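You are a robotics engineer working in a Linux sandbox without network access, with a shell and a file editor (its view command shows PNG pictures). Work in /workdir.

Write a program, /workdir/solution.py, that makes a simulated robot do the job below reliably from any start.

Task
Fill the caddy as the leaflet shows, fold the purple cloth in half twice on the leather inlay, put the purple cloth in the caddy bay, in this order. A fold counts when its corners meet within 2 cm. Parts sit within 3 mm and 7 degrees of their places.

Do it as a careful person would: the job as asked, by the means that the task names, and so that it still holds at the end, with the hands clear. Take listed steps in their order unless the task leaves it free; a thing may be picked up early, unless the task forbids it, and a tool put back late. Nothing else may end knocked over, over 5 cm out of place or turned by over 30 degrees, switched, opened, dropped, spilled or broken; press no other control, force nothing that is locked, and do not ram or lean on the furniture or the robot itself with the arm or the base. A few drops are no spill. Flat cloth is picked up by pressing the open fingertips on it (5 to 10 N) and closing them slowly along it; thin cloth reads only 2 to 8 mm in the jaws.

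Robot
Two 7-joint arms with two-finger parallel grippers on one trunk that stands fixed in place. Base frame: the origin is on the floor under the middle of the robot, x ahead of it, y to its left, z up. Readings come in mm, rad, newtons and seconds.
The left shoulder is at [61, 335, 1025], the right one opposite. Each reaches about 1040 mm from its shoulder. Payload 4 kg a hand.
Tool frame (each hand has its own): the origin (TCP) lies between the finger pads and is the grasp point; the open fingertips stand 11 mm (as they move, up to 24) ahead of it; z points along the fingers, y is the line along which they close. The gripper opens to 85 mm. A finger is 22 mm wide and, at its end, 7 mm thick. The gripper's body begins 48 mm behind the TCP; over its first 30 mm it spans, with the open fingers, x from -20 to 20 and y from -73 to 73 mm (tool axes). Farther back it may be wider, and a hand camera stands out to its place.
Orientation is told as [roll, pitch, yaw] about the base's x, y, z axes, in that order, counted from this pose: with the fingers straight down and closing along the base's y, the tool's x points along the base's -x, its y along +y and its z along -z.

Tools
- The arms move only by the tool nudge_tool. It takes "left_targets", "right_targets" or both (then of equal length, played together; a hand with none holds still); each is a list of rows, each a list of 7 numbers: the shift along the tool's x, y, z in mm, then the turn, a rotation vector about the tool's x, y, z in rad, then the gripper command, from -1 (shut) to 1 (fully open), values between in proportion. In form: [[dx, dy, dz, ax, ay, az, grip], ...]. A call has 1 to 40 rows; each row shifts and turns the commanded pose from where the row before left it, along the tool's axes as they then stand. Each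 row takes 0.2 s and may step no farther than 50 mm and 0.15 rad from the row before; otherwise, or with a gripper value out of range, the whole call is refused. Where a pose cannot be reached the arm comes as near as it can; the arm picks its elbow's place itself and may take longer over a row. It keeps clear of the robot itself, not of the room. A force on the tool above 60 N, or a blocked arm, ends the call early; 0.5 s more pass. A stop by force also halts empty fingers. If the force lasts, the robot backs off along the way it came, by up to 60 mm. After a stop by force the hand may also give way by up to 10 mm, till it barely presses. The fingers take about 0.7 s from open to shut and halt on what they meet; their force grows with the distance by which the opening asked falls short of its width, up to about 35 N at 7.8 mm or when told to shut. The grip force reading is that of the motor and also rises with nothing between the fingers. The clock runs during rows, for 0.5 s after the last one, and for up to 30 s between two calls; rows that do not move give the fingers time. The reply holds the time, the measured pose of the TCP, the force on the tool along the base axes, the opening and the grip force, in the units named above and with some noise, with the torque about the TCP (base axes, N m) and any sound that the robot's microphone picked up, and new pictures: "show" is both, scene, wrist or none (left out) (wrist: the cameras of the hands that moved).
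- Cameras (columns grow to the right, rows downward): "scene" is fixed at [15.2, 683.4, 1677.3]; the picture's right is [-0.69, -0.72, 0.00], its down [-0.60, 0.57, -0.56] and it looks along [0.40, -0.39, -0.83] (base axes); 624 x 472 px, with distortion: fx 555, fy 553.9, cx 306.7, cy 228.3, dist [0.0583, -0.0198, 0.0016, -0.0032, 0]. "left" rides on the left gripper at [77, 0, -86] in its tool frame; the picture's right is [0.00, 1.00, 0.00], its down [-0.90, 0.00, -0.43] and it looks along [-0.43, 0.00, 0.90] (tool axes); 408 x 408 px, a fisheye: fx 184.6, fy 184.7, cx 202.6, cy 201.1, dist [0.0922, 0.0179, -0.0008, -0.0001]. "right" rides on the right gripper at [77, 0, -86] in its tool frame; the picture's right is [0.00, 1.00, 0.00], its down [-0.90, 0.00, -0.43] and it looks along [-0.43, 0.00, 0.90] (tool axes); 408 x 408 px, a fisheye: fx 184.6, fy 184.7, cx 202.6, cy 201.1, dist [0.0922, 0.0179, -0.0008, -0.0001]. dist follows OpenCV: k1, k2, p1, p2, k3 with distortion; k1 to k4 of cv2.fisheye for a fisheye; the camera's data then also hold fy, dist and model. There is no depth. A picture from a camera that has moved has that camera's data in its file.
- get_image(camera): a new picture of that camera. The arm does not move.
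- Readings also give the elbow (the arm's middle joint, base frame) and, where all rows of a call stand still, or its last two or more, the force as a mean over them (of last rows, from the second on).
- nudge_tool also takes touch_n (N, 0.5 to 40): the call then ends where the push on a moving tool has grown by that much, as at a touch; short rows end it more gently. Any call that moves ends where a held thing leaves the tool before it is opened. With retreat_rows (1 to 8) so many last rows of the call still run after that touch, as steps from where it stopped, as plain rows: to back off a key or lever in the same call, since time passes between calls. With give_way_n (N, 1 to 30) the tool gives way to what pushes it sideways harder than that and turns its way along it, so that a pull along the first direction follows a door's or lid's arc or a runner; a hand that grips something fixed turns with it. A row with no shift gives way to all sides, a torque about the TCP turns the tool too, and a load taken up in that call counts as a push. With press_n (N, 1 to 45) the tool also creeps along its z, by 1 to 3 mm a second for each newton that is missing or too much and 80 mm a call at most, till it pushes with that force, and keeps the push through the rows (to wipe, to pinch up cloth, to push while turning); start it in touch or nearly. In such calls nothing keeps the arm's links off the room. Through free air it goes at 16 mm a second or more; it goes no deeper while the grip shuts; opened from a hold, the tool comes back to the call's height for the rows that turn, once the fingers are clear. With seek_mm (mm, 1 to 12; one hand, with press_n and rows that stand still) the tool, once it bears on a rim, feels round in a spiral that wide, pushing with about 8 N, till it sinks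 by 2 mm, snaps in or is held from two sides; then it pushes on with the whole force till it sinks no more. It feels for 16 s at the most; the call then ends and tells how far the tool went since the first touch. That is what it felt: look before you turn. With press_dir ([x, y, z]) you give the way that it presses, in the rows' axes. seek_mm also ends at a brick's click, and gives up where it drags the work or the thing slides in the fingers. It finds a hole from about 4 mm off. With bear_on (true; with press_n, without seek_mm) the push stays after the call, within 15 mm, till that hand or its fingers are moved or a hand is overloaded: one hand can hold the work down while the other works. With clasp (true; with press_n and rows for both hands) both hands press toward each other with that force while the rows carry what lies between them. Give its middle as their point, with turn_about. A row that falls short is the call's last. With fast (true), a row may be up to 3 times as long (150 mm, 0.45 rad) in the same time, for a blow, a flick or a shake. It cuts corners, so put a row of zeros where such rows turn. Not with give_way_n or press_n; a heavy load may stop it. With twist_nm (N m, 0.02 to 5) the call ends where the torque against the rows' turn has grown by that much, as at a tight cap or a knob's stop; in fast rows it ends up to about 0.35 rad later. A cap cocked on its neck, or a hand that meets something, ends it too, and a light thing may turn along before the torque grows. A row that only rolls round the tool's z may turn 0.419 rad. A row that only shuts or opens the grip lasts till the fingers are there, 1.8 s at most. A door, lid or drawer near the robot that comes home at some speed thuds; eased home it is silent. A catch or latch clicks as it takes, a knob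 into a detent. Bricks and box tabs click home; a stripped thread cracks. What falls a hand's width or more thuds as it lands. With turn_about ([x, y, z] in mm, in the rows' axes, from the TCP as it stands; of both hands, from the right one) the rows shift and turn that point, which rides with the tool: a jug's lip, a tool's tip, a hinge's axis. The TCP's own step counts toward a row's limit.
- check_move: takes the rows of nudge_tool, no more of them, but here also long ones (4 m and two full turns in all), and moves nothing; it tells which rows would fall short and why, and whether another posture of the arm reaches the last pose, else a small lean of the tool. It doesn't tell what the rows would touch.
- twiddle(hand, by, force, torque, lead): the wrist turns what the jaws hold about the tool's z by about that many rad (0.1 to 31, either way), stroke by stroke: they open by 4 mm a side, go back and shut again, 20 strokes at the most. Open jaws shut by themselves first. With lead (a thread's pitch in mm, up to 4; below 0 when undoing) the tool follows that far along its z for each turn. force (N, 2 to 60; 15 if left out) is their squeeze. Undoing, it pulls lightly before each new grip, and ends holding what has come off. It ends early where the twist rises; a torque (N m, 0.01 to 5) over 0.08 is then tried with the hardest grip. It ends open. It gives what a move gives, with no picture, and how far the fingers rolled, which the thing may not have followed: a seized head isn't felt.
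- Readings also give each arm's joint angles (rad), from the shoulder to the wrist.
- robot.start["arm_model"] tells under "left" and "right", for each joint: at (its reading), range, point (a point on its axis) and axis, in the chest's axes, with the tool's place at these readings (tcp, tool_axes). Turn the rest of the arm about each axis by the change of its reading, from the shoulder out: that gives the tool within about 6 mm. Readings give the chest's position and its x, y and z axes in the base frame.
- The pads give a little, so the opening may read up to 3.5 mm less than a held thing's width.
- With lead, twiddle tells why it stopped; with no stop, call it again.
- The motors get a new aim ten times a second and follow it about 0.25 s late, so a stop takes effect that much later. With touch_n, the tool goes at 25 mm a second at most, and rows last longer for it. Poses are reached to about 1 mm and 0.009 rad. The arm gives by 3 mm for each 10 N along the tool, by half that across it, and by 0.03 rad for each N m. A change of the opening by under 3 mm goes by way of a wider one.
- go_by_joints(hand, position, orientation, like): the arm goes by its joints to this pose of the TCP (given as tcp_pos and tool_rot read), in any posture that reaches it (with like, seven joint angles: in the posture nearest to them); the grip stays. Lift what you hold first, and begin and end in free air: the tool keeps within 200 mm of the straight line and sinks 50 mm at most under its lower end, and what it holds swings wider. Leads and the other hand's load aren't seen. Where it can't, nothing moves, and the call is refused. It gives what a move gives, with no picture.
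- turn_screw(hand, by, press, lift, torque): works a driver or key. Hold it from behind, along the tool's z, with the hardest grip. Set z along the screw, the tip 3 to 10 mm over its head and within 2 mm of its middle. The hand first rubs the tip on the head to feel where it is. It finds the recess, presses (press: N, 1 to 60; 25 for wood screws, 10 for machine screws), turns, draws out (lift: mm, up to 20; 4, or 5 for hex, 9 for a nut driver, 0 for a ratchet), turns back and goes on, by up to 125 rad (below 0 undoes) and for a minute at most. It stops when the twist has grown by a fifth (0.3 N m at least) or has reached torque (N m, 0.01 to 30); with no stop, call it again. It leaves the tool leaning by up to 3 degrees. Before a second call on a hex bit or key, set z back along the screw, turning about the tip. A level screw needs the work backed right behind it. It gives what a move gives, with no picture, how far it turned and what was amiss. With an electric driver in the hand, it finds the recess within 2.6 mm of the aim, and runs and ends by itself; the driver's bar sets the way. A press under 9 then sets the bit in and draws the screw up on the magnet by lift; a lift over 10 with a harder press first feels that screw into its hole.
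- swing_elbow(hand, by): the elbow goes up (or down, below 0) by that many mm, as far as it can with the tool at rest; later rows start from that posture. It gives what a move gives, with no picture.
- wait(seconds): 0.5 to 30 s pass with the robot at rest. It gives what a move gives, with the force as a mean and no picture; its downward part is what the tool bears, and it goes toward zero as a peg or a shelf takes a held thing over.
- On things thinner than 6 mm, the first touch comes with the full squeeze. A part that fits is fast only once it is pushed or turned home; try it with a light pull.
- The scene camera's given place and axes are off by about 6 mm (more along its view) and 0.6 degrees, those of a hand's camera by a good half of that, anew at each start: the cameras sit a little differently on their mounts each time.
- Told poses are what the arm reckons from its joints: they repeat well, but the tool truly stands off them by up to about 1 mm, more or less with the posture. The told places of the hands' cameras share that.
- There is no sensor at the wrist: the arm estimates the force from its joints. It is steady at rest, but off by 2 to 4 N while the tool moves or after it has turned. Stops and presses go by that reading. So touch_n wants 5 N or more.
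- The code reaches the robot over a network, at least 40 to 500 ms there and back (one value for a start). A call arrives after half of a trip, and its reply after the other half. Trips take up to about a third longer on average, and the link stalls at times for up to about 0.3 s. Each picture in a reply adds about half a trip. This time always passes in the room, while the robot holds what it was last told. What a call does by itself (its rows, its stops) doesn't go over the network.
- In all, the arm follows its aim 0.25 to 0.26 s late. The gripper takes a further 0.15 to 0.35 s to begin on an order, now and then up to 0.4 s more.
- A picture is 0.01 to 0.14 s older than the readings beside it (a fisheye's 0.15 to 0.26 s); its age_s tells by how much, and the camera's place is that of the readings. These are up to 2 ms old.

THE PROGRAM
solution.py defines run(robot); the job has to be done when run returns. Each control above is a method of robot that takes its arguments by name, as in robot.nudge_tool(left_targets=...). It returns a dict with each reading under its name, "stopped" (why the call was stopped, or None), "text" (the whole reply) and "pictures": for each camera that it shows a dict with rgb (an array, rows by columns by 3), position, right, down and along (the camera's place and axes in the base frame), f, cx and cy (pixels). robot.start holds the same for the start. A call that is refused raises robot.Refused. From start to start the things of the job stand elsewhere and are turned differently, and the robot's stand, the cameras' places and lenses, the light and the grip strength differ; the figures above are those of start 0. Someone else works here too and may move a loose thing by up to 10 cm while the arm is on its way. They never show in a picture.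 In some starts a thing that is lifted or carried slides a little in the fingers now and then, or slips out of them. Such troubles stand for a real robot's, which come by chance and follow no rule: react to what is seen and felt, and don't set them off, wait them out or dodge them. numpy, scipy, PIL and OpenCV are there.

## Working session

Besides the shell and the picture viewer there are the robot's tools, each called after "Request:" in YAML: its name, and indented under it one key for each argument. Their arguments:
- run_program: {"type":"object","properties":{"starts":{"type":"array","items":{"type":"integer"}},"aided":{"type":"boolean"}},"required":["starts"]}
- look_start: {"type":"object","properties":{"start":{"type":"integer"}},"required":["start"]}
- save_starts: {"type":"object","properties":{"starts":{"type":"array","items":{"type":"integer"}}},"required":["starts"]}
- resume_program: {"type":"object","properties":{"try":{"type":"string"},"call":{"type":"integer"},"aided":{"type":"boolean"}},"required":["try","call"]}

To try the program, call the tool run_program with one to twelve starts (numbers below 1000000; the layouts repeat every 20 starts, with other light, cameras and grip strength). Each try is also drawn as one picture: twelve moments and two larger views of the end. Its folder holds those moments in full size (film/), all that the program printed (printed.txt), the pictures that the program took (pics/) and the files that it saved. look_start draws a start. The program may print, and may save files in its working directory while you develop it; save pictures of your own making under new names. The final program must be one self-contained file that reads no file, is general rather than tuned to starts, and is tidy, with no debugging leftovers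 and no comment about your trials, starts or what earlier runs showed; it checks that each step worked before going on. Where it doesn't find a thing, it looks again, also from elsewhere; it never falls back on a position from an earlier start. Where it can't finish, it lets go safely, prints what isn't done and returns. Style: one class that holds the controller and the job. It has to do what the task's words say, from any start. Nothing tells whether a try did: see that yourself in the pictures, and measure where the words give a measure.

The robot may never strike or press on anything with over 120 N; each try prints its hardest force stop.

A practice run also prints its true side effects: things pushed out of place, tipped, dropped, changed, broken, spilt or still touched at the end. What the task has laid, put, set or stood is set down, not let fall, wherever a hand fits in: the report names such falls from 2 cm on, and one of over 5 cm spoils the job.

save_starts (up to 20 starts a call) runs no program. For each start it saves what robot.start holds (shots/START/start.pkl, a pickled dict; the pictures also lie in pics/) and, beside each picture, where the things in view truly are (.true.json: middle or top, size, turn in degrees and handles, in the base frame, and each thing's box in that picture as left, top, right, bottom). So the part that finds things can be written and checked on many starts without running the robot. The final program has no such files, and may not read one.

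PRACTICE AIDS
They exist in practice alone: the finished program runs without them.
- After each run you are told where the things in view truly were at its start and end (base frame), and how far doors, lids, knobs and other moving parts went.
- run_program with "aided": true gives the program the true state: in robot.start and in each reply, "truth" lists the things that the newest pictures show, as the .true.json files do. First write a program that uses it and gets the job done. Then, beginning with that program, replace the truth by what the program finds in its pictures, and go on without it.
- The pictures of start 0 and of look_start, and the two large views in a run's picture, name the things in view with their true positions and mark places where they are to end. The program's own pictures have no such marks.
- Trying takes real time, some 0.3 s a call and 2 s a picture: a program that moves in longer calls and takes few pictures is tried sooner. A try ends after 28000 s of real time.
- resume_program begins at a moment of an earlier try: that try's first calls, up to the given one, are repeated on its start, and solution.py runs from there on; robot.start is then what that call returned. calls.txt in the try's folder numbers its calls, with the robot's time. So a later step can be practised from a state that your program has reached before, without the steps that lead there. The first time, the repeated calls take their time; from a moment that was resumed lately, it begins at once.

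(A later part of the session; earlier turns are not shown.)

```bash
cd /workdir && cat src/a_head.py src/b_geom.py src/c_xcloth.py
```

```text
"""Fills the silver care caddy, folds the cloth twice and puts it in the caddy's bay.

Lengths are in mm and angles in degrees. A pose is [x, y, z, heading, tilt, roll]: the TCP, the way
that the hand camera stands out, how far the camera is raised, and the roll about the heading.
"""
from collections import namedtuple
from contextlib import suppress
from functools import cached_property
from itertools import product
from types import SimpleNamespace

import cv2
import numpy as np
from scipy.optimize import least_squares, minimize
from scipy.spatial.transform import Rotation

HANDS = ('left', 'right')
UP = np.array([0.0, 0.0, 1.0])
CORNERS = np.array([(-1.0, -1, 0), (1, -1, 0), (1, 1, 0), (-1, 1, 0)])

# Robot
UPPER_ARM, FOREARM, HAND_LENGTH, FULL_OPENING = 421.0, 314.0, 309.5, 85.0
EASY_JOINTS = [-0.3, 0.5, -0.6, 1.6, 0.3, 1.15, -0.5]
HOME = {'left': np.array([430.0, 330, 1060, 0, 10, 0]), 'right': np.array([400.0, -520, 1060, 0, 10, 0])}
FINGERS_DOWN = np.diag([1.0, -1.0, -1.0])
CAMERA_PLACE = np.array([77.0, 0.0, -87.0])
CAMERA_TURN = Rotation.from_euler('xyz', [-25.47, 0, 90], degrees=True).as_matrix()

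# Things of the job
TABLE_Z, CLEAR_Z = 740.0, 870.0  # with its TCP at CLEAR_Z a hand passes over every part
WORK_MIDDLE, WORK_HALF = np.array([520.0, 150.0, TABLE_Z]), np.array([340.0, 560.0])
INLAY_SIDE, CLOTH_SIDE = 370.0, 250.0
SIDE_ROOM = 480.0  # the left wrist goes no farther than this to the left of the inlay's middle
LEAFLET_WIDTH, LEAFLET_HEIGHT, LEAFLET_LEAN = 420.0, 265.0, 135.0
CADDY_SIZE, CADDY_HEIGHT, HOLE_DEPTH = np.array([312.0, 194.0]), 27.5, 23.0
BAY_MIDDLE, BAY_SIZE = np.array([-56.5, 0.0]), np.array([182.0, 187.0])

# Each colour ranges from a pale tone to a deep one: redness, blueness and lightness, as in View.tone_of.
# Glossy black takes its hue from what it mirrors.
COLOURS = {
    'white': ((0.0, 0.0, 0.5), (0.1, -0.12, -0.3)), 'black': ((0.05, -0.08, -0.7), (0.1, -0.16, -1.7)),
    'green': ((-0.17, -0.32, -0.4), (-0.45, -0.58, -1.3)), 'blue': ((-0.12, 0.24, -0.4), (-0.3, 0.48, -1.2)),
    'ochre': ((0.25, -0.58, -0.35), (0.3, -1.15, -0.95)), 'yellow': ((0.1, -0.44, 0.25), (0.24, -0.68, -0.55)),
    'brown': ((0.24, -0.3, -0.3), (0.3, -0.45, -1.3)), 'orange': ((0.45, -0.38, -0.4), (0.68, -0.95, -1.0)),
    'red': ((0.56, -0.14, -0.7), (1.05, -0.45, -1.35)), 'glossy': ((0.2, -0.1, -1.25), (0.2, -0.1, -1.7)),
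    'brass': ((0.42, -0.4, -0.4), (0.25, -0.9, -0.6))}
TONE_SPREADS = np.array([(0.2, 0.3, 0.2) if name == 'glossy' else (0.08, 0.1, 0.25) for name in COLOURS], np.float32)
LEAST_STANDING_OUT = np.float32([0.25 * (name == 'white') for name in COLOURS])  # white blends with the tray
ROOM_HUE = np.array([0.2, -0.25])  # redness and blueness of the whole workplace, without a colour cast
CLOTH_GLOW = (0.05, 0.38, 0.0)  # what the cloth adds to the tone of a side that is lit from it

# A part is a stack of cylinders (from, to, radius, colour); its hole is (x, y, radius) on the caddy.
# The parts are listed as the leaflet has them: first the three large ones, then the four small ones.
Part = namedtuple('Part', 'name width height grip_at hole bands')
PARTS = (
    Part('silver dip jar', 48, 50, 46, (123.8, 59.5, 24.2), ((0, 37, 23.7, 'white'), (37, 48.5, 23.7, 'blue'))),
    Part('rinse bottle', 32, 74, 52, (125.8, -61.5, 16.3),
         ((0, 58, 15.7, 'green'), (58, 60, 13.7, 'green'), (60, 74, 8.75, 'black'))),
    Part('polish bottle', 38, 80, 58, (125.8, -3.0, 19.3),
         ((0, 64, 18.5, 'blue'), (64, 66.5, 14.8, 'blue'), (66.5, 79, 11.75, 'white'))),
    Part('rouge stick', 27, 58, 50, (66.1, 65.4, 13.85), ((0, 41, 13, 'red'), (41, 57, 13.1, 'yellow'))),
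    Part('wax stick', 19, 60, 50, (66.1, -26.8, 9.9), ((0, 46, 9.2, 'orange'), (46, 59, 9.1, 'black'))),
    Part('swab tube', 23, 64, 52, (66.1, 17.8, 11.85), ((0, 51, 11.1, 'ochre'), (51, 63, 11.1, 'white'))),
    Part('dusting brush', 19, 72, 60, (66.1, -68.5, 7.8),
         ((0, 38, 6.75, 'glossy'), (38, 51, 7.6, 'brass'), (51, 58, 7.6, 'brown'), (58, 69.5, 8.6, 'brown'))),
)
LABEL_DEPTH = 22.0  # a label may cover so much of the upper end of a part's body

# In a fold both hands pinch the cloth on its middle line, lift it until it hangs double and lay it down along
# a path of (ahead, up, roll). The roll lets the layers leave the fingers with little bend, so that they end level.
# start: where both arms lay it easily, and what is ahead; the left hand is on the left of that way.
# cameras: 1 for outward. shift and skew: of the pinched line from the middle line.
# opening: of the fingers as they come down; only a wide one gathers a lower layer too. thickest: of a sound pinch.
# open_sides: whether each hand is at a side without a crease. insets: how far in from the edge each comes down.
# leeway: how far the pinch may be seen to sit off its line. size: of the folded cloth, along the way and across it.
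Fold = namedtuple('Fold', 'start cameras shift skew opening thickest open_sides insets leeway size path')
FOLDS = (
    Fold((340, 200, 0), -1, -3.5, 0.6, 44, 5.5, (1, 1), (9, 9), 6.5, (CLOTH_SIDE / 2, CLOTH_SIDE),
         ((0, 125, 0), (0, 122, 0), (10, 115, 0), (60, 92, 0), (100, 65, 0), (135, 32, 0), (160, 12, 0), (170, 5, 0))),
    Fold((445, 290, -95), 1, 1, -1.3, 80, 14, (0, 1), (12, 13), None, (CLOTH_SIDE / 2, CLOTH_SIDE / 2),
         ((0, 111, 15), (0, 101, 15), (16, 89, 20), (58, 74, 35), (95, 52, 50), (120, 26, 50), (140, 11, 50),
          (153, 5, 50))),
)
LEAST_LEAN = 10
# The folded cloth hangs from a pinch near its middle. It is dragged sideways as it lands, so that no flap tucks under.
CARRY_GRIPS = ((10, 12), (10, 8), (10, 15), (10, 5), (10, 12), (10, 8))  # ahead and aside from the cloth's middle
LANDING = ((0, -58, 125), (0, -58, 85), (0, -54, 62), (0, 4, 18), (0, 0, 11))
Grip = namedtuple('Grip', 'across camera lean')  # a hand's place on the middle line, and how it stands there
Sighting = namedtuple('Sighting', 'foot axis score contrast')
Outline = namedtuple('Outline', 'corners border')  # the cloth from above; its corners go anticlockwise
# How the left hand holds a part when that is upright: its tilt, and its TCP from the part's foot.
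Hold = namedtuple('Hold', 'part tilt ahead up')


class Trouble(Exception):
    """A step did not work out."""


# ---------------------------------------------------------------- geometry

def norm(v):
    return np.linalg.norm(v, axis=-1)


def unit(v):
    return v / (norm(v)[..., None] + 1e-12)


def wrap(angle, period=360):
    return (angle + period / 2) % period - period / 2


def toward(angle):
    """The level unit vector with this azimuth."""
    a = np.radians(angle)
    return np.stack([np.cos(a), np.sin(a), 0 * a], -1)


def azimuth(v):
    return np.degrees(np.arctan2(v[..., 1], v[..., 0]))


def yawed(angle):
    return Rotation.from_euler('z', angle, degrees=True).as_matrix()


def placed(spot, points):
    """Points given on a thing, in the base frame; spot is the thing's [x, y, z, yaw]."""
    return spot[:3] + np.asarray(points, float) @ yawed(spot[3]).T


def raised(pose, by):
    return pose + np.array([0, 0, by, 0, 0, 0])


def tool_axes(pose):
    angles = np.asarray(pose, float)[..., [3, 5, 4]] * [1, 1, -1]
    axes = Rotation.from_euler('ZXY', angles.reshape(-1, 3), degrees=True).as_matrix() @ FINGERS_DOWN
    return axes.reshape(*angles.shape, 3)


def wrist_of(pose):
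    return pose[..., :3] - HAND_LENGTH * tool_axes(pose)[..., 2]


def poses_at(point, headings, tilts):
    return np.array([[*point, heading, tilt, 0] for heading in headings for tilt in tilts], float)


def camera_over(point, z, angles):
    """The pose with its TCP at the height z and its camera straight above the point."""
    return np.r_[(point - tool_axes([0, 0, 0, *angles]) @ CAMERA_PLACE)[:2], z, angles]


def tip_length(opening):
    """How far the fingertips stand ahead of the TCP."""
    return max(11.0, np.sqrt(57.15 ** 2 - (opening / 2 - 5) ** 2) - 32.8)


def tips_at(point, angles, opening=0.0):
    """The pose with the middle of the fingertips over the point and their lowest edge level with it."""
    pose = np.concatenate(np.broadcast_arrays(point, angles), -1, dtype=float)
    axes = tool_axes(pose)
    pose[..., :3] -= axes[..., 2] * tip_length(opening)
    pose[..., 2] += abs(axes[..., 2, :2]) @ [10, opening / 2 + 6]
    return pose


def arm_strain(shoulder, poses):
    """For each pose, 0 where the arm stands easily, rising to 1 near a joint's end or a straight wrist."""
    poses = np.atleast_2d(poses)
    axes = tool_axes(poses)
    fingers, camera = axes[:, :, 2], axes[:, :, 0]
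    reach = wrist_of(poses) - shoulder
    span, out = norm(reach), unit(reach)
    sideways = unit(np.cross(UP, out))
    bend = np.clip((FOREARM ** 2 + span ** 2 - UPPER_ARM ** 2) / (2 * FOREARM * span), -1, 1)[:, None]
    forearm = out * bend - np.cross(out, sideways) * np.sqrt(1 - bend ** 2)
    pitch = np.degrees(np.arccos(np.clip((forearm * fingers).sum(1), -1, 1)))
    hinge = unit(np.cross(forearm, fingers) + 0.3 * sideways)
    twist = np.degrees(np.arctan2((camera * hinge).sum(1), (camera * np.cross(fingers, hinge)).sum(1)))
    return np.max([0 * span, (span - 650) / 60, (350 - span) / 70, (abs(twist) - 100) / 38,
                   (pitch - 92) / 18, (35 - pitch) / 25], 0)


def hand_clearance(poses, opening, points):
    """For each pose, the least distance between the hand with its camera and the points."""
    poses = np.atleast_2d(poses)
    tip, half = tip_length(opening), opening / 2
    boxes = np.array([  # from and to along the tool's x, half the size along its y, from and to along its z
        (-11, 11, half + 7.5, tip - 18, tip), (-14, 14, half + 14, tip - 38, tip - 18),
        (-20, 20, half + 31, tip - 60, tip - 38), (-38, 38, 73, -140, tip - 60),
        (0, 100, 45, -140, -70), (-65, 65, 65, -330, -110)])
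    local = np.einsum('npi,nij->npj', points - poses[:, None, :3], tool_axes(poses))
    x, y, z = (local[..., i, None] for i in range(3))
    gaps = (np.maximum(boxes[:, 0] - x, x - boxes[:, 1]), abs(y) - boxes[:, 2],
            np.maximum(boxes[:, 3] - z, z - boxes[:, 4]))
    return np.sqrt(sum(np.maximum(gap, 0) ** 2 for gap in gaps).min(axis=(1, 2)))


def hull_points(part, foot, axis=UP):
    """Points spread over the surface of a part."""
    first = unit(np.cross(axis, [0.6, 0.8, 0.01]))
    ring = toward(np.arange(0, 360, 30.0))[:, :2] @ np.array([first, np.cross(axis, first)])
    heights = np.linspace(0, part.height, 7)
    radii = [max(r for low, high, r, _ in part.bands if low - 6 <= h <= high + 6) for h in heights]
    return np.vstack([foot + h * axis + r * ring for h, r in zip(heights, radii)])


# ---------------------------------------------------------------- the cloth

def find_cloth(view, middle, z):
    """The outline of the largest purple patch at the height z, or None without one."""
    grid = level_grid(np.r_[middle[:2], z], 320, 1.0)
    purple = (np.nan_to_num(seen_at([view], 'purple', grid)) > 0.5).astype(np.uint8)
    patches, _ = cv2.findContours(cv2.morphologyEx(purple, cv2.MORPH_OPEN, np.ones((3, 3))),
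                                  cv2.RETR_EXTERNAL, cv2.CHAIN_APPROX_NONE)
    patch = max(patches, key=cv2.contourArea, default=None)
    if patch is None or cv2.contourArea(patch) < 2500:
        return None
    border = grid[patch[:, 0, 1], patch[:, 0, 0]]
    yaw = cv2.minAreaRect(border[:, :2].astype(np.float32))[2]
    outward = border @ yawed(yaw) @ CORNERS.T
    weights = np.exp((outward - outward.max(0)) / 1.5)
    return Outline((weights / weights.sum(0)).T @ border, border)


def cloth_axis(cloth, near):
    """The direction of the cloth's sides that is nearest to an azimuth."""
    sides = cloth.corners - np.roll(cloth.corners, 1, 0)
    direction = azimuth((norm(sides)[:, None] ** 2 * toward(4 * azimuth(sides))).sum(0)) / 4
    return near + wrap(direction - near, 90)


def cloth_size(cloth, direction):
    """Its extent along a direction and across it."""
    return np.ptp(cloth.border @ yawed(direction), axis=0)[:2]


def pinch_points(cloth, fold):
    """Each hand's point on the line that halves the cloth's open sides at a right angle."""
    corners = cloth.corners[(cloth.corners @ toward(cloth_axis(cloth, fold.start[2]) - 90)).argsort()]
    sides = np.array([pair[(pair @ toward(fold.start[2])).argsort()] for pair in (corners[:2], corners[2:])])
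    back, front = np.average(sides, 0, fold.open_sides)
    axes = yawed(azimuth(front - back) + fold.skew)
    middle = (front + back) / 2 + fold.shift * axes[:, 0]
    border = (cloth.border - middle) @ axes
    across = border[abs(border[:, 0]) < 22, 1]
    edges = {side: across[side * across > side * across.mean()].mean() for side in (1, -1)}
    return {hand: middle + (edges[side] - side * inset) * axes[:, 1]
            for hand, side, inset in zip(HANDS, (1, -1), fold.insets)}


def has_moved(cloth, view):
    """Whether the outline fits the picture no better where it is than a little way off."""
    shifts = np.vstack([np.zeros(3), 12 * toward(np.arange(0, 360, 45)), 20 * toward(np.arange(0, 360, 30))])
    border = cloth.border[::4] + shifts[:, None]
    outward = 5 * unit(cloth.border[::4] - cloth.corners.mean(0))
    edge = seen_at([view], 'purple', border - outward) - seen_at([view], 'purple', border + outward)
    fits = np.nansum(edge * (norm(border - view.place) < 300), 1)
    return fits[0] < fits[1:].max() + 5


def side_middle(view, pick, across):
    """How far ahead of the pinched line the middle of the cloth lies, in a band beside one hand."""
    ahead = np.arange(-150.0, 151)
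    band = np.array([placed(pick, np.outer(ahead, [1, 0, 0]) + [0, across - np.sign(across) * inward, -2])
                     for inward in (20, 25, 30)])
    blueness = np.nan_to_num(seen_at([view], 'blueness', band), nan=-0.3).mean(0)
    rise = np.convolve(blueness, [1, 1, 1, 0, -1, -1, -1], 'same') * (abs(abs(ahead) - 112) < 33)
    return (ahead[(rise * (ahead < 0)).argmax()] + ahead[(rise * (ahead > 0)).argmin()]) / 2
```

```bash
cd /workdir && cat src/d_ctl.py; cat dev/wrap.py dev/m30.py dev/dg.sh
```

```text
class CaddyJob:
    """The controller of both arms and the job that they do."""

    def __init__(self, robot):
        self.robot = robot
        self.reply = robot.start
        chest, chest_axes = np.array(self.reply['chest position']), np.array(self.reply['chest axes'])
        self.shoulder, self.aim, self.opening = {}, {}, {}
        for hand in HANDS:
            model = robot.start['arm_model'][hand]
            self.shoulder[hand] = chest + np.array(model['point'][1]) @ chest_axes
            self.opening[hand] = FULL_OPENING
            spin = np.sign(np.dot(model['axis'][6], -np.array(model['tool_axes'][2])))
            heading = self.bearing(hand, self.reply[hand + '_tcp_pos'])
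            heading += spin * np.degrees(self.reply[hand + '_joint angles'][6])
            self.aim[hand] = np.r_[0, 0, 0, heading, 0, 0]
            self.aim[hand] = self.pose(hand)
        self.mount, self.cast = np.zeros(7), np.zeros(2)
        self.inlay = self.caddy = self.leaflet = self.leaflet_points = self.held = self.cloth = None
        self.waiting = list(PARTS)  # the parts that are not in the caddy yet
        self.seen = {}  # where they were last seen

    # ------------------------------------------------------------ controller

    def bearing(self, hand, point):
        return azimuth(np.asarray(point, float)[:3] - self.shoulder[hand])

    def facing(self, hand, point, heading):
        """The heading, counted so that turning to it keeps the last joint off its end."""
        bearing = self.bearing(hand, point)
        return bearing + wrap(heading - bearing)

    def pose(self, hand):
        axes = Rotation.from_euler('xyz', self.reply[hand + '_tool_rot']).as_matrix() @ yawed(180)
        heading, roll, dip = Rotation.from_matrix(axes).as_euler('ZXY', degrees=True)
        heading = self.aim[hand][3] + wrap(heading - self.aim[hand][3])
        return np.r_[self.reply[hand + '_tcp_pos'], heading, -dip, roll]

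    def width(self, hand):
        return self.reply[hand + '_grip_width']

    def rows(self, paths, step, turn=0.14):
        """The rows that lead the hands together through their poses (each with or without an opening)."""
        rows = {hand: [] for hand in paths}
        at = {hand: np.r_[self.aim[hand], self.opening[hand]] for hand in paths}
        for goals in zip(*paths.values()):
            goals = {hand: np.r_[goal, at[hand][6]][:7] for hand, goal in zip(paths, goals)}
            count = max(max(norm(goals[h][:3] - at[h][:3]) / step,
                            np.radians(abs(goals[h][3:6] - at[h][3:6]).sum()) / turn) for h in paths)
            for hand, goal in goals.items():
                poses = np.linspace(at[hand], goal, max(1, int(np.ceil(count))) + 1)
                axes = tool_axes(poses)
                shifts = np.einsum('ni,nij->nj', np.diff(poses[:, :3], axis=0), axes[:-1])
                turns = Rotation.from_matrix(axes[:-1].transpose(0, 2, 1) @ axes[1:]).as_rotvec()
                grip = float(np.clip(2 * goal[6] / FULL_OPENING - 1, -1, 1))
                rows[hand] += [[*map(float, s), *map(float, t), grip] for s, t in zip(shifts, turns)]
            at = goals
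        return rows, at

    def move(self, paths, step=45.0, rest=0, **options):
        """Plays the paths; tells whether they were played to their end."""
        rows, ends = self.rows(paths, step)
        for hand in paths:
            rows[hand] += [[0.0] * 6 + rows[hand][-1][6:]] * rest
        for first in range(0, len(rows[hand]), 40):
            targets = {hand + '_targets': rows[hand][first:first + 40] for hand in paths}
            self.reply = self.robot.nudge_tool(**targets, **options)
            whole = not self.reply['stopped'] and 'out of reach' not in self.reply['text']
            if not whole:
                break
        for hand, end in ends.items():
            self.aim[hand], self.opening[hand] = end[:6], end[6]
            error = self.pose(hand) - end[:6]
            settled = whole and 'press_n' not in options and norm(error[:3]) < 3
            self.aim[hand] = end[:6] + error * (0.5 if settled else 1.0)
        return whole

    def in_reach(self, paths):
        rows, _ = self.rows(paths, 150, 0.4)
        return 'short' not in self.robot.check_move(**{hand + '_targets': rows[hand] for hand in paths})['text']

    def go(self, hand, *poses, **options):
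        """Leads a hand through free air."""
        if not self.move({hand: poses}, **options):
            raise Trouble(f"the {hand} hand did not get there: {self.reply['stopped'] or 'out of reach'}")

    def feel(self, hand, pose, force=8):
        """Leads a hand gently toward a pose; tells whether it touched something on the way."""
        return not self.move({hand: [pose]}, step=10, touch_n=force)

    def settle(self, goals, within=0.4):
        """Trims the hands until they read their goals."""
        for _ in range(3):
            if all(norm(self.pose(hand)[:3] - goal[:3]) < within for hand, goal in goals.items()):
                break
            self.move({hand: [goal] for hand, goal in goals.items()}, rest=1)

    def set_jaws(self, hands, opening, rest=3, **options):
        return self.move({hand: [np.r_[self.aim[hand], opening]] for hand in hands}, rest=rest, **options)

    def awkwardness(self, hand, poses, opening, obstacles, room=20.0):
        """For each pose, a cost of the arm's strain and of a tight fit; 10 and more means that it won't do."""
        strain = np.maximum(arm_strain(self.shoulder[hand], poses),
                            1 + (wrist_of(poses)[:, 1] - self.inlay[1] - SIDE_ROOM) / 60)
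        clearance = hand_clearance(poses, opening, obstacles)
        return strain + strain ** 2 + 2.5 * np.maximum(0, 1 - clearance / room) + 10 * (strain > 1) + 10 * (clearance < 1)

    def lift_elbow(self, hand):
        """Swings an elbow that stands out sideways up again, to keep it off the walls."""
        sideways = unit(np.cross(UP, wrist_of(self.aim[hand]) - self.shoulder[hand]))
        if abs((self.reply[hand + '_elbow'] - self.shoulder[hand]) @ sideways) > 110:
            self.reply = self.robot.swing_elbow(hand=hand, by=250)

    def travel(self, hand, goal, step=45.0):
        """Leads a hand over the parts and round the leaflet to a pose."""
        start = self.aim[hand]
        first, last = (raised(pose, max(0, CLEAR_Z - 15 - pose[2])) for pose in (start, goal[:6]))
        middle = (first + last) / 2
        if self.leaflet is not None:
            def cost(back):
                via = middle - [back, 0, 0, 0, 0, 0]
                poses = np.vstack([np.linspace(first, via, 8), np.linspace(via, last, 8)])
                return self.awkwardness(hand, poses, FULL_OPENING, self.leaflet_points, 50).mean() + abs(back) / 900
            middle[0] -= min((0, 50, 100, 160, 220, -60, -120), key=cost)
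        if first[2] > start[2] + 5:
            self.go(hand, first, step=step)
        self.lift_elbow(hand)
        self.go(hand, np.r_[middle, goal[6:]], last, goal[:6], step=step)

    def ease_arm(self, hand, pose):
        """Takes a free hand to a pose in the open, or as near as it gets, and gives its arm an easy posture."""
        self.move({hand: [raised(self.aim[hand], max(0, CLEAR_Z + 80 - self.aim[hand][2]))]})
        with suppress(Trouble):
            self.travel(hand, pose)
        here = self.reply[hand + '_tcp_pos'], self.reply[hand + '_tool_rot']
        if abs(np.subtract(self.reply[hand + '_joint angles'], EASY_JOINTS))[[2, 4, 5]].max() > 0.6:
            with suppress(self.robot.Refused):
                self.reply = self.robot.go_by_joints(hand=hand, position=here[0], orientation=here[1], like=EASY_JOINTS)
                self.aim[hand] = self.pose(hand)

    def look(self, pose=None):
        """What the left hand's camera sees, from a pose or from where it is."""
        if pose is not None:
            joints = self.reply['left_joint angles']
            if not self.held and (abs(joints[0]) > 2.0 or joints[5] < 0.2):
                self.ease_arm('left', HOME['left'])
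            self.travel('left', np.asarray(pose, float))
        self.move({'left': [self.aim['left']]}, show='wrist')
        return View(self.reply, self.mount, self.cast)

# ======== development wrapper
import pickle, traceback, inspect
np.set_printoptions(suppress=True, precision=1, linewidth=250)
NOTES=open('notes.txt','w'); LOG=[]; T={}; JOB=[None]; SNAP={}; STATE=None; N0=0
def freeze(j):
    d={k:v for k,v in j.__dict__.items() if k not in('robot','reply','leaflet_points')}
    d['seen']={PARTS.index(p):tuple(v) for p,v in j.seen.items()}; d['waiting']=[PARTS.index(p) for p in j.waiting]
    d['held']=j.held and (PARTS.index(j.held.part),*j.held[1:])
    d['cloth']=j.cloth and tuple(j.cloth)
    return pickle.dumps(d)
def thaw(j,b):
    import base64
    d=pickle.loads(base64.b64decode(b)); d.pop('leaflet_points',None)
    d['seen']={PARTS[i]:Sighting(*v) for i,v in d.get('seen',{}).items()}; d['waiting']=[PARTS[i] for i in d.get('waiting',[])]
    d['held']=d.get('held') and Hold(PARTS[d['held'][0]],*d['held'][1:])
    d['cloth']=d.get('cloth') and Outline(*d['cloth'])
    j.__dict__.update(d)
    if j.leaflet is not None: j.leaflet_points=leaflet_points(j.leaflet)
    for h in HANDS: j.aim[h]=j.pose(h)
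def say(*a): print(*a, file=NOTES, flush=True)
def tfoot(n): return np.array(T[n]['centre'][:2]+[T[n]['foot_top_z'][0]],float)
class Spy:
    def __init__(s,r): s.r=r; s.start=r.start; s.Refused=r.Refused; s.n=0; s.far=0; s.farn=0; s.was=set(); s.note(r.start,'start')
    def note(s,rep,name):
        j=JOB[0]; held=j.held.part.name if j and j.held else None
        for t in rep.get('truth',[]):
            o=T.get(t['name'])
            if o and 'centre' in t and t['name']!=held and t['name'] not in s.was and 'cloth' not in t['name'] and norm(np.array(t['centre'])-o['centre'])>3: say('   MOVED',s.n,rep['t'],t['name'],o['centre'],t['centre'],o.get('yaw'),t.get('yaw'),'tilt',t.get('tilt'),'tcp',rep['left_tcp_pos'])
            T[t['name']]=t
            if t['name']!=held: s.was.discard(t['name'])
        if held: s.was.add(held)
        if rep.get('pictures') and name!='start':
            st=[f.function for f in inspect.stack()[2:7]]
            r={k:v for k,v in rep.items() if k!='truth'}; r['T']=dict(T); r['n']=s.n; r['held']=held
            LOG.append(('/'.join(x for x in st if x not in('look','f','<listcomp>','g'))[:40],r))
    def __getattr__(s,name):
        def f(**k):
            j=JOB[0]
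            if j: SNAP[s.n]=freeze(j)
            s.n+=1
            rep=getattr(s.r,name)(**k)
            if name!='check_move':
                if (rep['stopped'] and 'touch_n' not in k) or ('out of reach' in rep['text'] and name!='swing_elbow'): say('   STOP',s.n,rep['t'],name,(rep['stopped'] or rep['text'][-300:])[:200],rep['left_tcp_pos'])
                if name=='go_by_joints': say('   joints',k['hand'],s.n,rep[k['hand']+'_joint angles'])
                for l in rep['text'].split('\n'):
                    if 'sound' in l or 'heard' in l: say('   SOUND',s.n,l[:150])
                s.note(rep,name)
                if j and j.inlay is not None and rep['left_elbow'][1]-j.inlay[1]>s.far: s.far=rep['left_elbow'][1]-j.inlay[1]; s.farn=s.n
            return rep
        return f
def spy(name,after):
    old=getattr(CaddyJob,name)
    def g(self,*a,**k):
        try: out=old(self,*a,**k)
        except Trouble as e: say('   TROUBLE in',name,self.robot.n,e); raise
        try: after(self,out,*a,**k)
        except Exception as e: say('   (spy',name,repr(e),')')
        return out
    setattr(CaddyJob,name,g)
def _scan(j,o,**k): say('scan',j.robot.n,' '.join('%s %.2f%s e%.0f'%(p.name[:3],s.score,'L'*int(s.axis[2]<.5),norm((middle_of(p,s)-T[p.name]['centre'])[:2]) if p.name in T else -1) for p,s in j.seen.items()))
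def _grasp(j,o,p):
    s=j.seen[p]; say(p.name[:6],j.robot.n,'t%.0f'%j.reply['t'],'score %.2f %.1f'%(s.score,s.contrast),'err',(middle_of(p,s)-T[p.name]['centre']) if p.name in T else '','pose',j.aim['left'][3:5],'hold',np.array(j.held[1:]),'w',j.width('left'),'q',np.array(j.reply['left_joint angles'])[[2,4,5,6]])
spy('scan',_scan); spy('grasp',_grasp)
spy('survey',lambda j,o:say('survey',j.robot.n,j.inlay,j.leaflet,j.caddy,np.round(j.mount*[1,1,1,10,10,10,100],1)))
spy('insert',lambda j,o:say('      in',o,j.robot.n,j.aim['left'][3:5],j.caddy))
spy('set_down',lambda j,o:say('      set down',j.robot.n,j.aim['left']))
spy('find_holes',lambda j,o,v:say('   find_holes',j.robot.n,j.caddy))
def run(robot):
    j=JOB[0]=CaddyJob(Spy(robot))
    if STATE:
        import base64
        j.which=int(np.argmin([norm(pickle.loads(base64.b64decode(b))['aim']['left'][:3]-robot.start['left_tcp_pos']) for b,n in STATE])); w=j.which
        thaw(j,STATE[w][0]); j.robot.n=STATE[w][1]; j.which=w
    try: main(j)
    except Exception: say(traceback.format_exc()); print(traceback.format_exc()[-100:])
    say('end',j.robot.n,j.reply['t'],'elbow',j.robot.far,j.robot.farn)
    st={k:v for k,v in j.__dict__.items() if k not in('robot','reply','seen','waiting','held','cloth')}
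    SNAP[j.robot.n]=freeze(j); pickle.dump(SNAP,open('snap.pkl','wb')); pickle.dump(st,open('state.pkl','wb')); pickle.dump(LOG,open('log.pkl','wb'))

def tcorners(): return np.array(T['purple cloth']['own_corners'])
def spread(C): return max(norm(a-b) for a in C for b in C)
def pairs(C): return np.array([norm(C[i]-C[k]) for i in range(4) for k in range(i)])
def ftips(j): return {h:(j.pose(h)[:3]+tip_length(0)*tool_axes(j.pose(h))[:,2]) for h in HANDS}
def cstate(j):
    C=tcorners(); o=j.cloth
    if norm(C[0]-C[3])>150 and norm(C[0]-C[1])>150: return 'flat %s'%C.mean(0)[:2]
    if norm(C[0]-C[1])>150:
        D=C@yawed(azimuth(C[0]+C[3]-C[1]-C[2])-90); return 'strip top-bottom L %s R %s len %.0f at %s'%((D[3]-D[0]).round().astype(int),(D[2]-D[1]).round().astype(int),norm(C[3]-C[2]),C.mean(0)[:2].round())
    C=C[np.argsort([1,2,3,0])] if 0 else C[[3,0,1,2]]
    D=(C-C.mean(0))@yawed(cloth_axis(o,-95)); return 'SPREAD %.0f (c3 c0 c1 c2) along %s across %s z %s'%(spread(C),D[:,0].round().astype(int),D[:,1].round().astype(int),(C[:,2]-740).astype(int))
spy('look_at_cloth',lambda j,o,*a:say('cloth',j.robot.n,'size',cloth_size(o,cloth_axis(o,0)).round().astype(int),cstate(j)))
spy('plan_lay',lambda j,o,*a:say('  lay',j.robot.n,o[0,[0,1,3]],'lean',[g.lean for g in a[2].values()],'half %.0f'%a[2]['left'].across))
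RUB0=CaddyJob.rub
def _rub(j,o,op,f):
    if f>6 and len(op)==2: pk(j,'pinched')
    elif f>6: say('  rub',j.robot.n,'w',[j.width(h) for h in op])
spy('rub',_rub)
def _pm(j,o,ahead,aside,*a,**k):
    way=cloth_axis(j.cloth,-95); B=(j.cloth.border-j.cloth.corners.mean(0))@yawed(way)-[ahead,aside,0]; y=B[abs(B[:,0])<12,1]
    say('  pinch_middle',o,ahead,aside,a,'edges %.1f %.1f'%(y[y>0].mean(),y[y<0].mean()))
spy('pinch_middle',_pm)
def peek(j,tag,m,way,hands=('left',)):
    j.move({h:[j.aim[h]] for h in hands},show='wrist'); C=tcorners()
    say('  ',tag,'w',[j.width(h) for h in hands],((C-np.r_[m[:2],740])@yawed(way)).round().astype(int).tolist(),'spread %.0f'%spread(C))
def pk(j,tag,hands=HANDS):
    j.move({h:[j.aim[h]] for h in hands},show='wrist'); C=tcorners(); t=ftips(j)
    way=azimuth(t['left']-t['right'])-90; D=(C-t['right'])@yawed(way)
    say('  pk',tag,j.robot.n,'w',j.width('left'),j.width('right'),'along',D[:,0].round().astype(int),'across',D[:,1].round().astype(int),'d %.0f'%norm(t['left']-t['right']),'tz %.1f %.1f'%(t['left'][2]-740,t['right'][2]-740))

spy('tip_ridge',lambda j,o,*a:say('  tip_ridge',j.robot.n,a[2],'w',j.width('left')))
HM0=has_moved
def has_moved(c,v):
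    o=HM0(c,v)
    if o: say('  has_moved!',JOB[0].robot.n,c.corners.mean(0),tcorners().mean(0))
    return o
def layout():
    c=T['purple cloth']['centre'][:2]; return int(np.argmin([norm(np.subtract(c,x)) for x in LAYOUTS]))
LAYOUTS=[[504.0, 230.0], [422.0, 228.0], [503.0, 75.0], [521.0, 229.0], [546.0, 206.0], [580.0, 127.0], [472.0, 251.0], [583.0, 235.0], [422.0, 228.0], [394.0, 142.0], [580.0, 118.0], [494.0, 92.0], [434.0, 97.0], [572.0, 129.0], [583.0, 237.0], [571.0, 279.0], [465.0, 148.0], [622.0, 128.0], [566.0, 131.0], [427.0, 141.0]]
def index(j): return int(np.argmin(norm(np.array(PRINTS)-j.robot.start['pictures']['scene']['position'])))
def quick(j):
    j.survey()
    for _ in range(4):
        j.seen={p:Sighting(tfoot(p.name),UP,1.0,0.0) for p in j.waiting}
        try:
            for p in [p for p in j.waiting if tfoot(p.name)[1]-j.inlay[1]>-200]: j.stow(p)
            break
        except Trouble: j.recover(); j.look([450,0,1060,0,25,0])
    j.look_at_cloth()
def hp(j,tag,hands=('right',)):
    j.move({h:[j.aim[h]] for h in hands},show='wrist'); C=tcorners()[[3,0,1,2]]; t=ftips(j)
    way=azimuth(t['left']-t['right'])-90; D=(C-t['right'])@yawed(way)
    say('   ',tag,j.robot.n,'w',j.width('left'),j.width('right'),'al',D[:,0].round().astype(int),'ac',D[:,1].round().astype(int),'z',(C[:,2]-740).astype(int))
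def cp(j,tag):
    j.move({'left':[j.aim['left']]},show='wrist'); C=tcorners()[[3,0,1,2]]; D=(C-ftips(j)['left'])@yawed(j.aim['left'][3])
    say('   ',tag,j.robot.n,'w',j.width('left'),'al',D[:,0].round().astype(int),'ac',D[:,1].round().astype(int),'z',D[:,2].round().astype(int))
PRINTS= [[297.7, -591.6, 1414.7], [155.2, 216.2, 1815.6], [42.5, -885.1, 1531.8], [189.6, -529.1, 1478.9], [161.8, -795.9, 1706.2], [245.5, -443.6, 1585.2], [38.9, -776.4, 1689.5], [46.1, -22.3, 1760.1], [180.7, -496.2, 1515.9], [246.9, -530.3, 1491.7], [-64.0, -1052.0, 1962.7], [-141.8, -1073.3, 1901.2]]
def watch():
    hc=CaddyJob.has_cloth; so=CaddyJob.spread_out; lh=CaddyJob.lift_hands
    def has_cloth(j,hands,least=0.7,most=np.inf):
        if least==0.3: hp(j,'hang' if j.aim['left'][2]>820 else 'laid',HANDS)
        return hc(j,hands,least,most)
    def spread_out(j):
        if j.opening['left']==0: cp(j,'cdown')
        so(j)
    def lift_hands(j,hands,by):
        if by==130: cp(j,'c0')
        lh(j,hands,by)
    CaddyJob.has_cloth=has_cloth; CaddyJob.spread_out=spread_out; CaddyJob.lift_hands=lift_hands
def variant():
    import fcntl
    with open('/workdir/dev/queue.txt','r+') as f:
        fcntl.flock(f,fcntl.LOCK_EX); L=f.read().strip().split('\n'); f.seek(0); f.truncate(); f.write('\n'.join(L[1:]+L[:1])+'\n')
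    say('VARIANT',L[0]); return eval(L[0].split(' ',1)[1])
def main(j):
    global FOLDS
    ins,sh=variant()
    FOLDS=(FOLDS[0]._replace(insets=(ins,ins),shift=sh,skew=0,leeway=9),FOLDS[1])
    watch(); j.work()
#!/bin/bash
# digest of the cloth notes of a run number, in variant order
for R in $(for R in /workdir/runs/$1_*; do echo "$(grep -m1 VARIANT $R/notes.txt | awk '{print $2}') $R"; done | sort -n | awk '{print $NF}'); do echo "== ${R##*start} $(grep -m1 VARIANT $R/notes.txt | cut -c9-)"; grep -E "${2:-TROUBLE|STOP|SOUND|^cloth|^    [a-z]|pk |tip_r|Error|spy}" $R/notes.txt | grep -vE "held thing left|flat|^      " | sed -E 's/\(c3 c0 c1 c2\) //; s/ +/ /g; s/\[ /[/g; s/top-bottom //; s/ len .*//; s/along/al/; s/across/ac/' | cut -c1-130; done
```

```bash
cd /workdir && ls runs | tail -5
```

```text
093_start295
093_start296
093_start297
093_start298
093_start299
```

```bash
cd /workdir && ./dev/dg.sh 093 '^cloth|c0 |cdown|rub|tip_r|pinch_middle' | head -130
```

```text
== 281 0 14,-3
cloth 200 size [129 259] strip L [14 -1 0] R [4 1 -1]
cloth 225 size [138 131] SPREAD 23 al [-4 3 3 -2] ac [1 -13 2 10] z [2 4 1 1]
 rub 232 w [9.9]
 tip_ridge 236 35 w 3.4
 pinch_middle True 10 12 () edges 53.1 -70.8
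 c0 237 w 3.4 al [-74 -63 -67 -73] ac [-49 -49 -50 -42] z [-6 -3 -6 -6]
 cdown 241 w 3.4 al [-77 -72 -60 -72] ac [-46 -39 -58 -45] z [-9 -7 -10 -9]
cloth 245 size [129 131] SPREAD 16 al [-7 0 8 -1] ac [1 -1 -5 4] z [6 10 6 6]
== 286 0 14,-3
cloth 198 size [131 258] strip L [21 2 0] R [3 2 -1]
cloth 225 size [133 132] SPREAD 23 al [-5 1 5 0] ac [9 -13 -3 6] z [2 3 1 2]
 rub 231 w [3.7]
 pinch_middle True 10 12 () edges 54.1 -70.5
 c0 232 w 3.7 al [-72 -50 -65 -65] ac [-50 -60 -53 -50] z [-1 1 -2 -1]
 cdown 236 w 3.7 al [-75 -69 -56 -63] ac [-44 -45 -69 -49] z [-8 -6 -8 -8]
cloth 240 size [130 126] SPREAD 27 al [-8 -5 8 4] ac [7 6 -15 2] z [6 10 6 7]
== 291 0 14,-3
cloth 199 size [130 254] strip L [12 -2 -1] R [4 0 0]
cloth 225 size [130 128] SPREAD 15 al [-3 -2 5 0] ac [2 -8 -1 7] z [2 4 1 2]
 rub 232 w [10.8]
 tip_ridge 236 35 w 4.0
 pinch_middle True 10 12 () edges 53.4 -68.8
 c0 237 w 4.0 al [-71 -64 -62 -69] ac [-48 -47 -50 -45] z [-6 -5 -7 -7]
 cdown 241 w 3.6 al [-71 -71 -61 -67] ac [-46 -39 -52 -44] z [-9 -6 -10 -9]
cloth 247 size [107 132] SPREAD 14 al [-4 -5 8 1] ac [-2 2 -2 3] z [6 8 6 6]
cloth 253 size [115 130] SPREAD 26 al [-3 -12 11 4] ac [-3 8 -3 -2] z [6 8 6 6]
cloth 259 size [121 131] SPREAD 35 al [-4 -16 14 6] ac [-3 13 -6 -3] z [6 8 6 7]
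== 298 0 14,-3
cloth 205 size [129 257] strip L [11 0 -1] R [1 1 -1]
cloth 229 size [134 248] strip L [10 -1 -1] R [4 0 -1]
cloth 256 size [131 129] SPREAD 12 al [-2 -3 4 0] ac [0 -6 4 2] z [3 4 1 2]
 rub 265 w [9.9]
 tip_ridge 269 35 w 6.9
 pinch_middle True 10 12 () edges 50.9 -71.5
 c0 270 w 6.9 al [-71 -61 -65 -69] ac [-46 -52 -41 -44] z [-3 -2 -5 -4]
 cdown 274 w 6.3 al [-70 -72 -60 -63] ac [-48 -41 -50 -52] z [-8 -6 -9 -8]
cloth 278 size [123 133] SPREAD 15 al [-4 -6 6 4] ac [-1 6 -1 -4] z [7 9 6 7]
== 280 1 14,-0.5
cloth 226 size [128 258] strip L [3 -7 -1] R [8 -6 0]
cloth 255 size [125 133] SPREAD 19 al [-1 -2 9 -6] ac [5 -6 -5 5] z [2 3 1 1]
 rub 261 w [9.2]
 tip_ridge 265 35 w 4.0
 pinch_middle True 10 12 () edges 50.8 -69.0
 c0 266 w 4.0 al [-69 -67 -64 -76] ac [-29 -40 -40 -22] z [-5 -3 -6 -4]
 cdown 270 w 3.5 al [-67 -70 -60 -73] ac [-32 -36 -43 -24] z [-10 -7 -10 -10]
cloth 274 size [128 126] SPREAD 25 al [-1 -2 10 -6] ac [4 -2 -10 9] z [6 7 6 6]
== 287 1 14,-0.5
cloth 205 size [129 257] strip L [19 1 0] R [0 2 -1]
cloth 232 size [131 130] SPREAD 15 al [-4 -2 4 2] ac [7 -8 -2 4] z [2 4 1 2]
 rub 241 w [4.8]
 pinch_middle True 10 12 () edges 54.2 -69.2
 c0 242 w 4.8 al [-75 -61 -68 -69] ac [-39 -53 -45 -42] z [-2 1 -2 -2]
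 cdown 246 w 4.8 al [-75 -71 -66 -67] ac [-40 -42 -43 -40] z [-9 -6 -9 -9]
cloth 250 size [122 129] SPREAD 9 al [-5 -3 5 3] ac [1 0 -1 0] z [6 9 6 6]
== 294 1 14,-0.5
cloth 205 size [129 255] strip L [10 -2 -1] R [2 -1 0]
cloth 232 size [132 130] SPREAD 17 al [-1 -2 7 -4] ac [-1 -9 1 8] z [1 3 1 1]
 rub 241 w [3.7]
 pinch_middle True 10 12 () edges 53.0 -70.7
 c0 242 w 3.7 al [-66 -67 -61 -72] ac [-52 -40 -49 -43] z [-1 3 -1 -1]
 cdown 246 w 3.7 al [-66 -72 -62 -69] ac [-50 -30 -46 -45] z [-10 -6 -10 -10]
cloth 250 size [124 130] SPREAD 10 al [1 -4 5 -1] ac [-5 4 0 1] z [6 9 6 6]
== 299 1 14,-0.5
cloth 204 size [128 254] strip L [11 -2 -1] R [2 -1 0]
cloth 233 size [137 134] SPREAD 18 al [-2 -3 8 -4] ac [7 0 -8 0] z [3 4 1 2]
 rub 243 w [9.6]
 tip_ridge 247 35 w 8.1
 tip_ridge 251 -35 w 7.1
 tip_ridge 255 35 w 9.3
 cdown 256 w 9.3 al [-73 -69 -64 -75] ac [-36 -38 -46 -36] z [-2 0 -4 -3]
 pinch_middle False 10 12 () edges 53.1 -70.2
cloth 261 size [133 133] SPREAD 15 al [-3 -1 7 -4] ac [4 1 -6 1] z [2 4 1 1]
 rub 268 w [5.3]
 pinch_middle True 10 8 () edges 53.2 -65.0
 c0 269 w 5.3 al [-65 -54 -57 -67] ac [-32 -41 -43 -34] z [1 3 -2 0]
 cdown 273 w 4.3 al [-66 -59 -46 -67] ac [-26 -35 -35 -30] z [-8 -8 -10 -9]
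cloth 277 size [117 134] SPREAD 33 al [-8 -6 23 -8] ac [3 2 -6 1] z [7 7 6 6]
cloth 283 size [126 135] SPREAD 34 al [-9 -9 25 -7] ac [3 2 -3 -2] z [7 8 6 6]
== 290 2 14,2
cloth 196 size [130 258] strip L [12 -5 -1] R [11 -6 0]
cloth 222 size [147 136] SPREAD 43 al [3 2 5 -10] ac [-7 -17 0 24] z [1 1 1 1]
 rub 231 w [10.9]
 tip_ridge 235 35 w 5.9
 pinch_middle True 10 12 () edges 54.6 -71.9
 c0 236 w 5.9 al [-61 -53 -54 -76] ac [-47 -59 -52 -25] z [-4 -4 -5 3]
 cdown 240 w 4.3 al [-67 -67 -53 -77] ac [-38 -46 -57 -18] z [-9 -8 -9 -2]
cloth 244 size [125 128] SPREAD 44 al [-2 -2 13 -10] ac [-2 -11 -12 24] z [6 9 6 6]
== 295 2 14,2
cloth 206 size [130 257] strip L [10 -3 -1] R [2 -2 0]
cloth 234 size [140 130] SPREAD 21 al [-1 0 3 -2] ac [-2 -12 4 9] z [1 3 1 1]
 rub 241 w [9.9]
 tip_ridge 245 35 w 8.1
 tip_ridge 249 -35 w 8.7
 tip_ridge 253 35 w 8.1
 cdown 254 w 8.1 al [-71 -61 -66 -71] ac [-52 -53 -46 -43] z [-5 -2 -5 -5]
 pinch_middle False 10 12 () edges 52.6 -71.9
cloth 258 size [138 128] SPREAD 20 al [-3 2 3 -2] ac [-1 -12 5 8] z [1 4 1 1]
 rub 265 w [7.1]
 tip_ridge 269 35 w 4.4
 pinch_middle True 10 8 () edges 51.4 -65.5
 c0 270 w 4.4 al [-72 -67 -67 -73] ac [-39 -49 -34 -34] z [-5 -3 -6 -6]
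 cdown 274 w 3.9 al [-72 -70 -64 -71] ac [-38 -44 -34 -37] z [-8 -6 -10 -9]
cloth 280 size [104 134] SPREAD 14 al [-3 -1 5 -1] ac [1 -8 4 3] z [7 9 5 6]
cloth 286 size [111 135] SPREAD 20 al [-4 1 5 -2] ac [2 -13 6 5] z [7 9 6 6]
cloth 292 size [117 133] SPREAD 20 al [-4 1 4 -1] ac [2 -13 6 5] z [7 10 6 6]
 rub 299 w [4.8]
 pinch_middle True 10 15 () edges 33.9 -65.0
 c0 300 w 4.8 al [-66 -54 -60 -66] ac [-40 -55 -34 -37] z [-1 0 -3 -1]
 cdown 304 w 4.4 al [-71 -70 -64 -67] ac [-32 -38 -28 -34] z [-8 -6 -10 -8]
cloth 308 size [115 132] SPREAD 14 al [-3 -1 3 1] ac [1 -7 6 0] z [7 10 6 7]
cloth 314 size [124 129] SPREAD 14 al [-4 -4 5 3] ac [2 -6 4 0] z [7 9 6 7]
== 296 2 14,2
cloth 223 size [130 259] strip L [24 -4 0] R [12 -3 0]
cloth 248 size [126 132] SPREAD 28 al [-2 -4 11 -4] ac [11 3 -15 0] z [2 3 1 1]
 rub 257 w [3.7]
 pinch_middle True 10 12 () edges 51.0 -64.4
 c0 258 w 3.7 al [-65 -63 -57 -68] ac [-36 -44 -62 -50] z [-2 -1 -4 -3]
 cdown 262 w 3.7 al [-68 -67 -65 -70] ac [-30 -38 -56 -46] z [-7 -6 -9 -8]
cloth 268 size [123 129] SPREAD 26 al [-1 -1 5 -2] ac [12 4 -13 -3] z [8 9 6 7]
== 297 2 14,2
cloth 203 size [130 257] strip L [14 -6 -1] R [13 -6 0]
cloth 230 size [138 131] SPREAD 31 al [-3 0 9 -6] ac [0 -14 -2 16] z [1 1 1 1]
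 rub 239 w [9.9]
 tip_ridge 243 35 w 8.7
 tip_ridge 247 -35 w 3.7
 pinch_middle True 10 12 () edges 53.4 -68.1
 c0 248 w 3.7 al [-69 -69 -58 -69] ac [-37 -46 -49 -34] z [-3 -1 -4 -3]
 cdown 252 w 3.7 al [-71 -70 -54 -67] ac [-32 -44 -49 -36] z [-9 -7 -9 -9]
cloth 256 size [123 128] SPREAD 18 al [-4 -7 11 0] ac [4 -8 -5 9] z [6 8 6 6]
```

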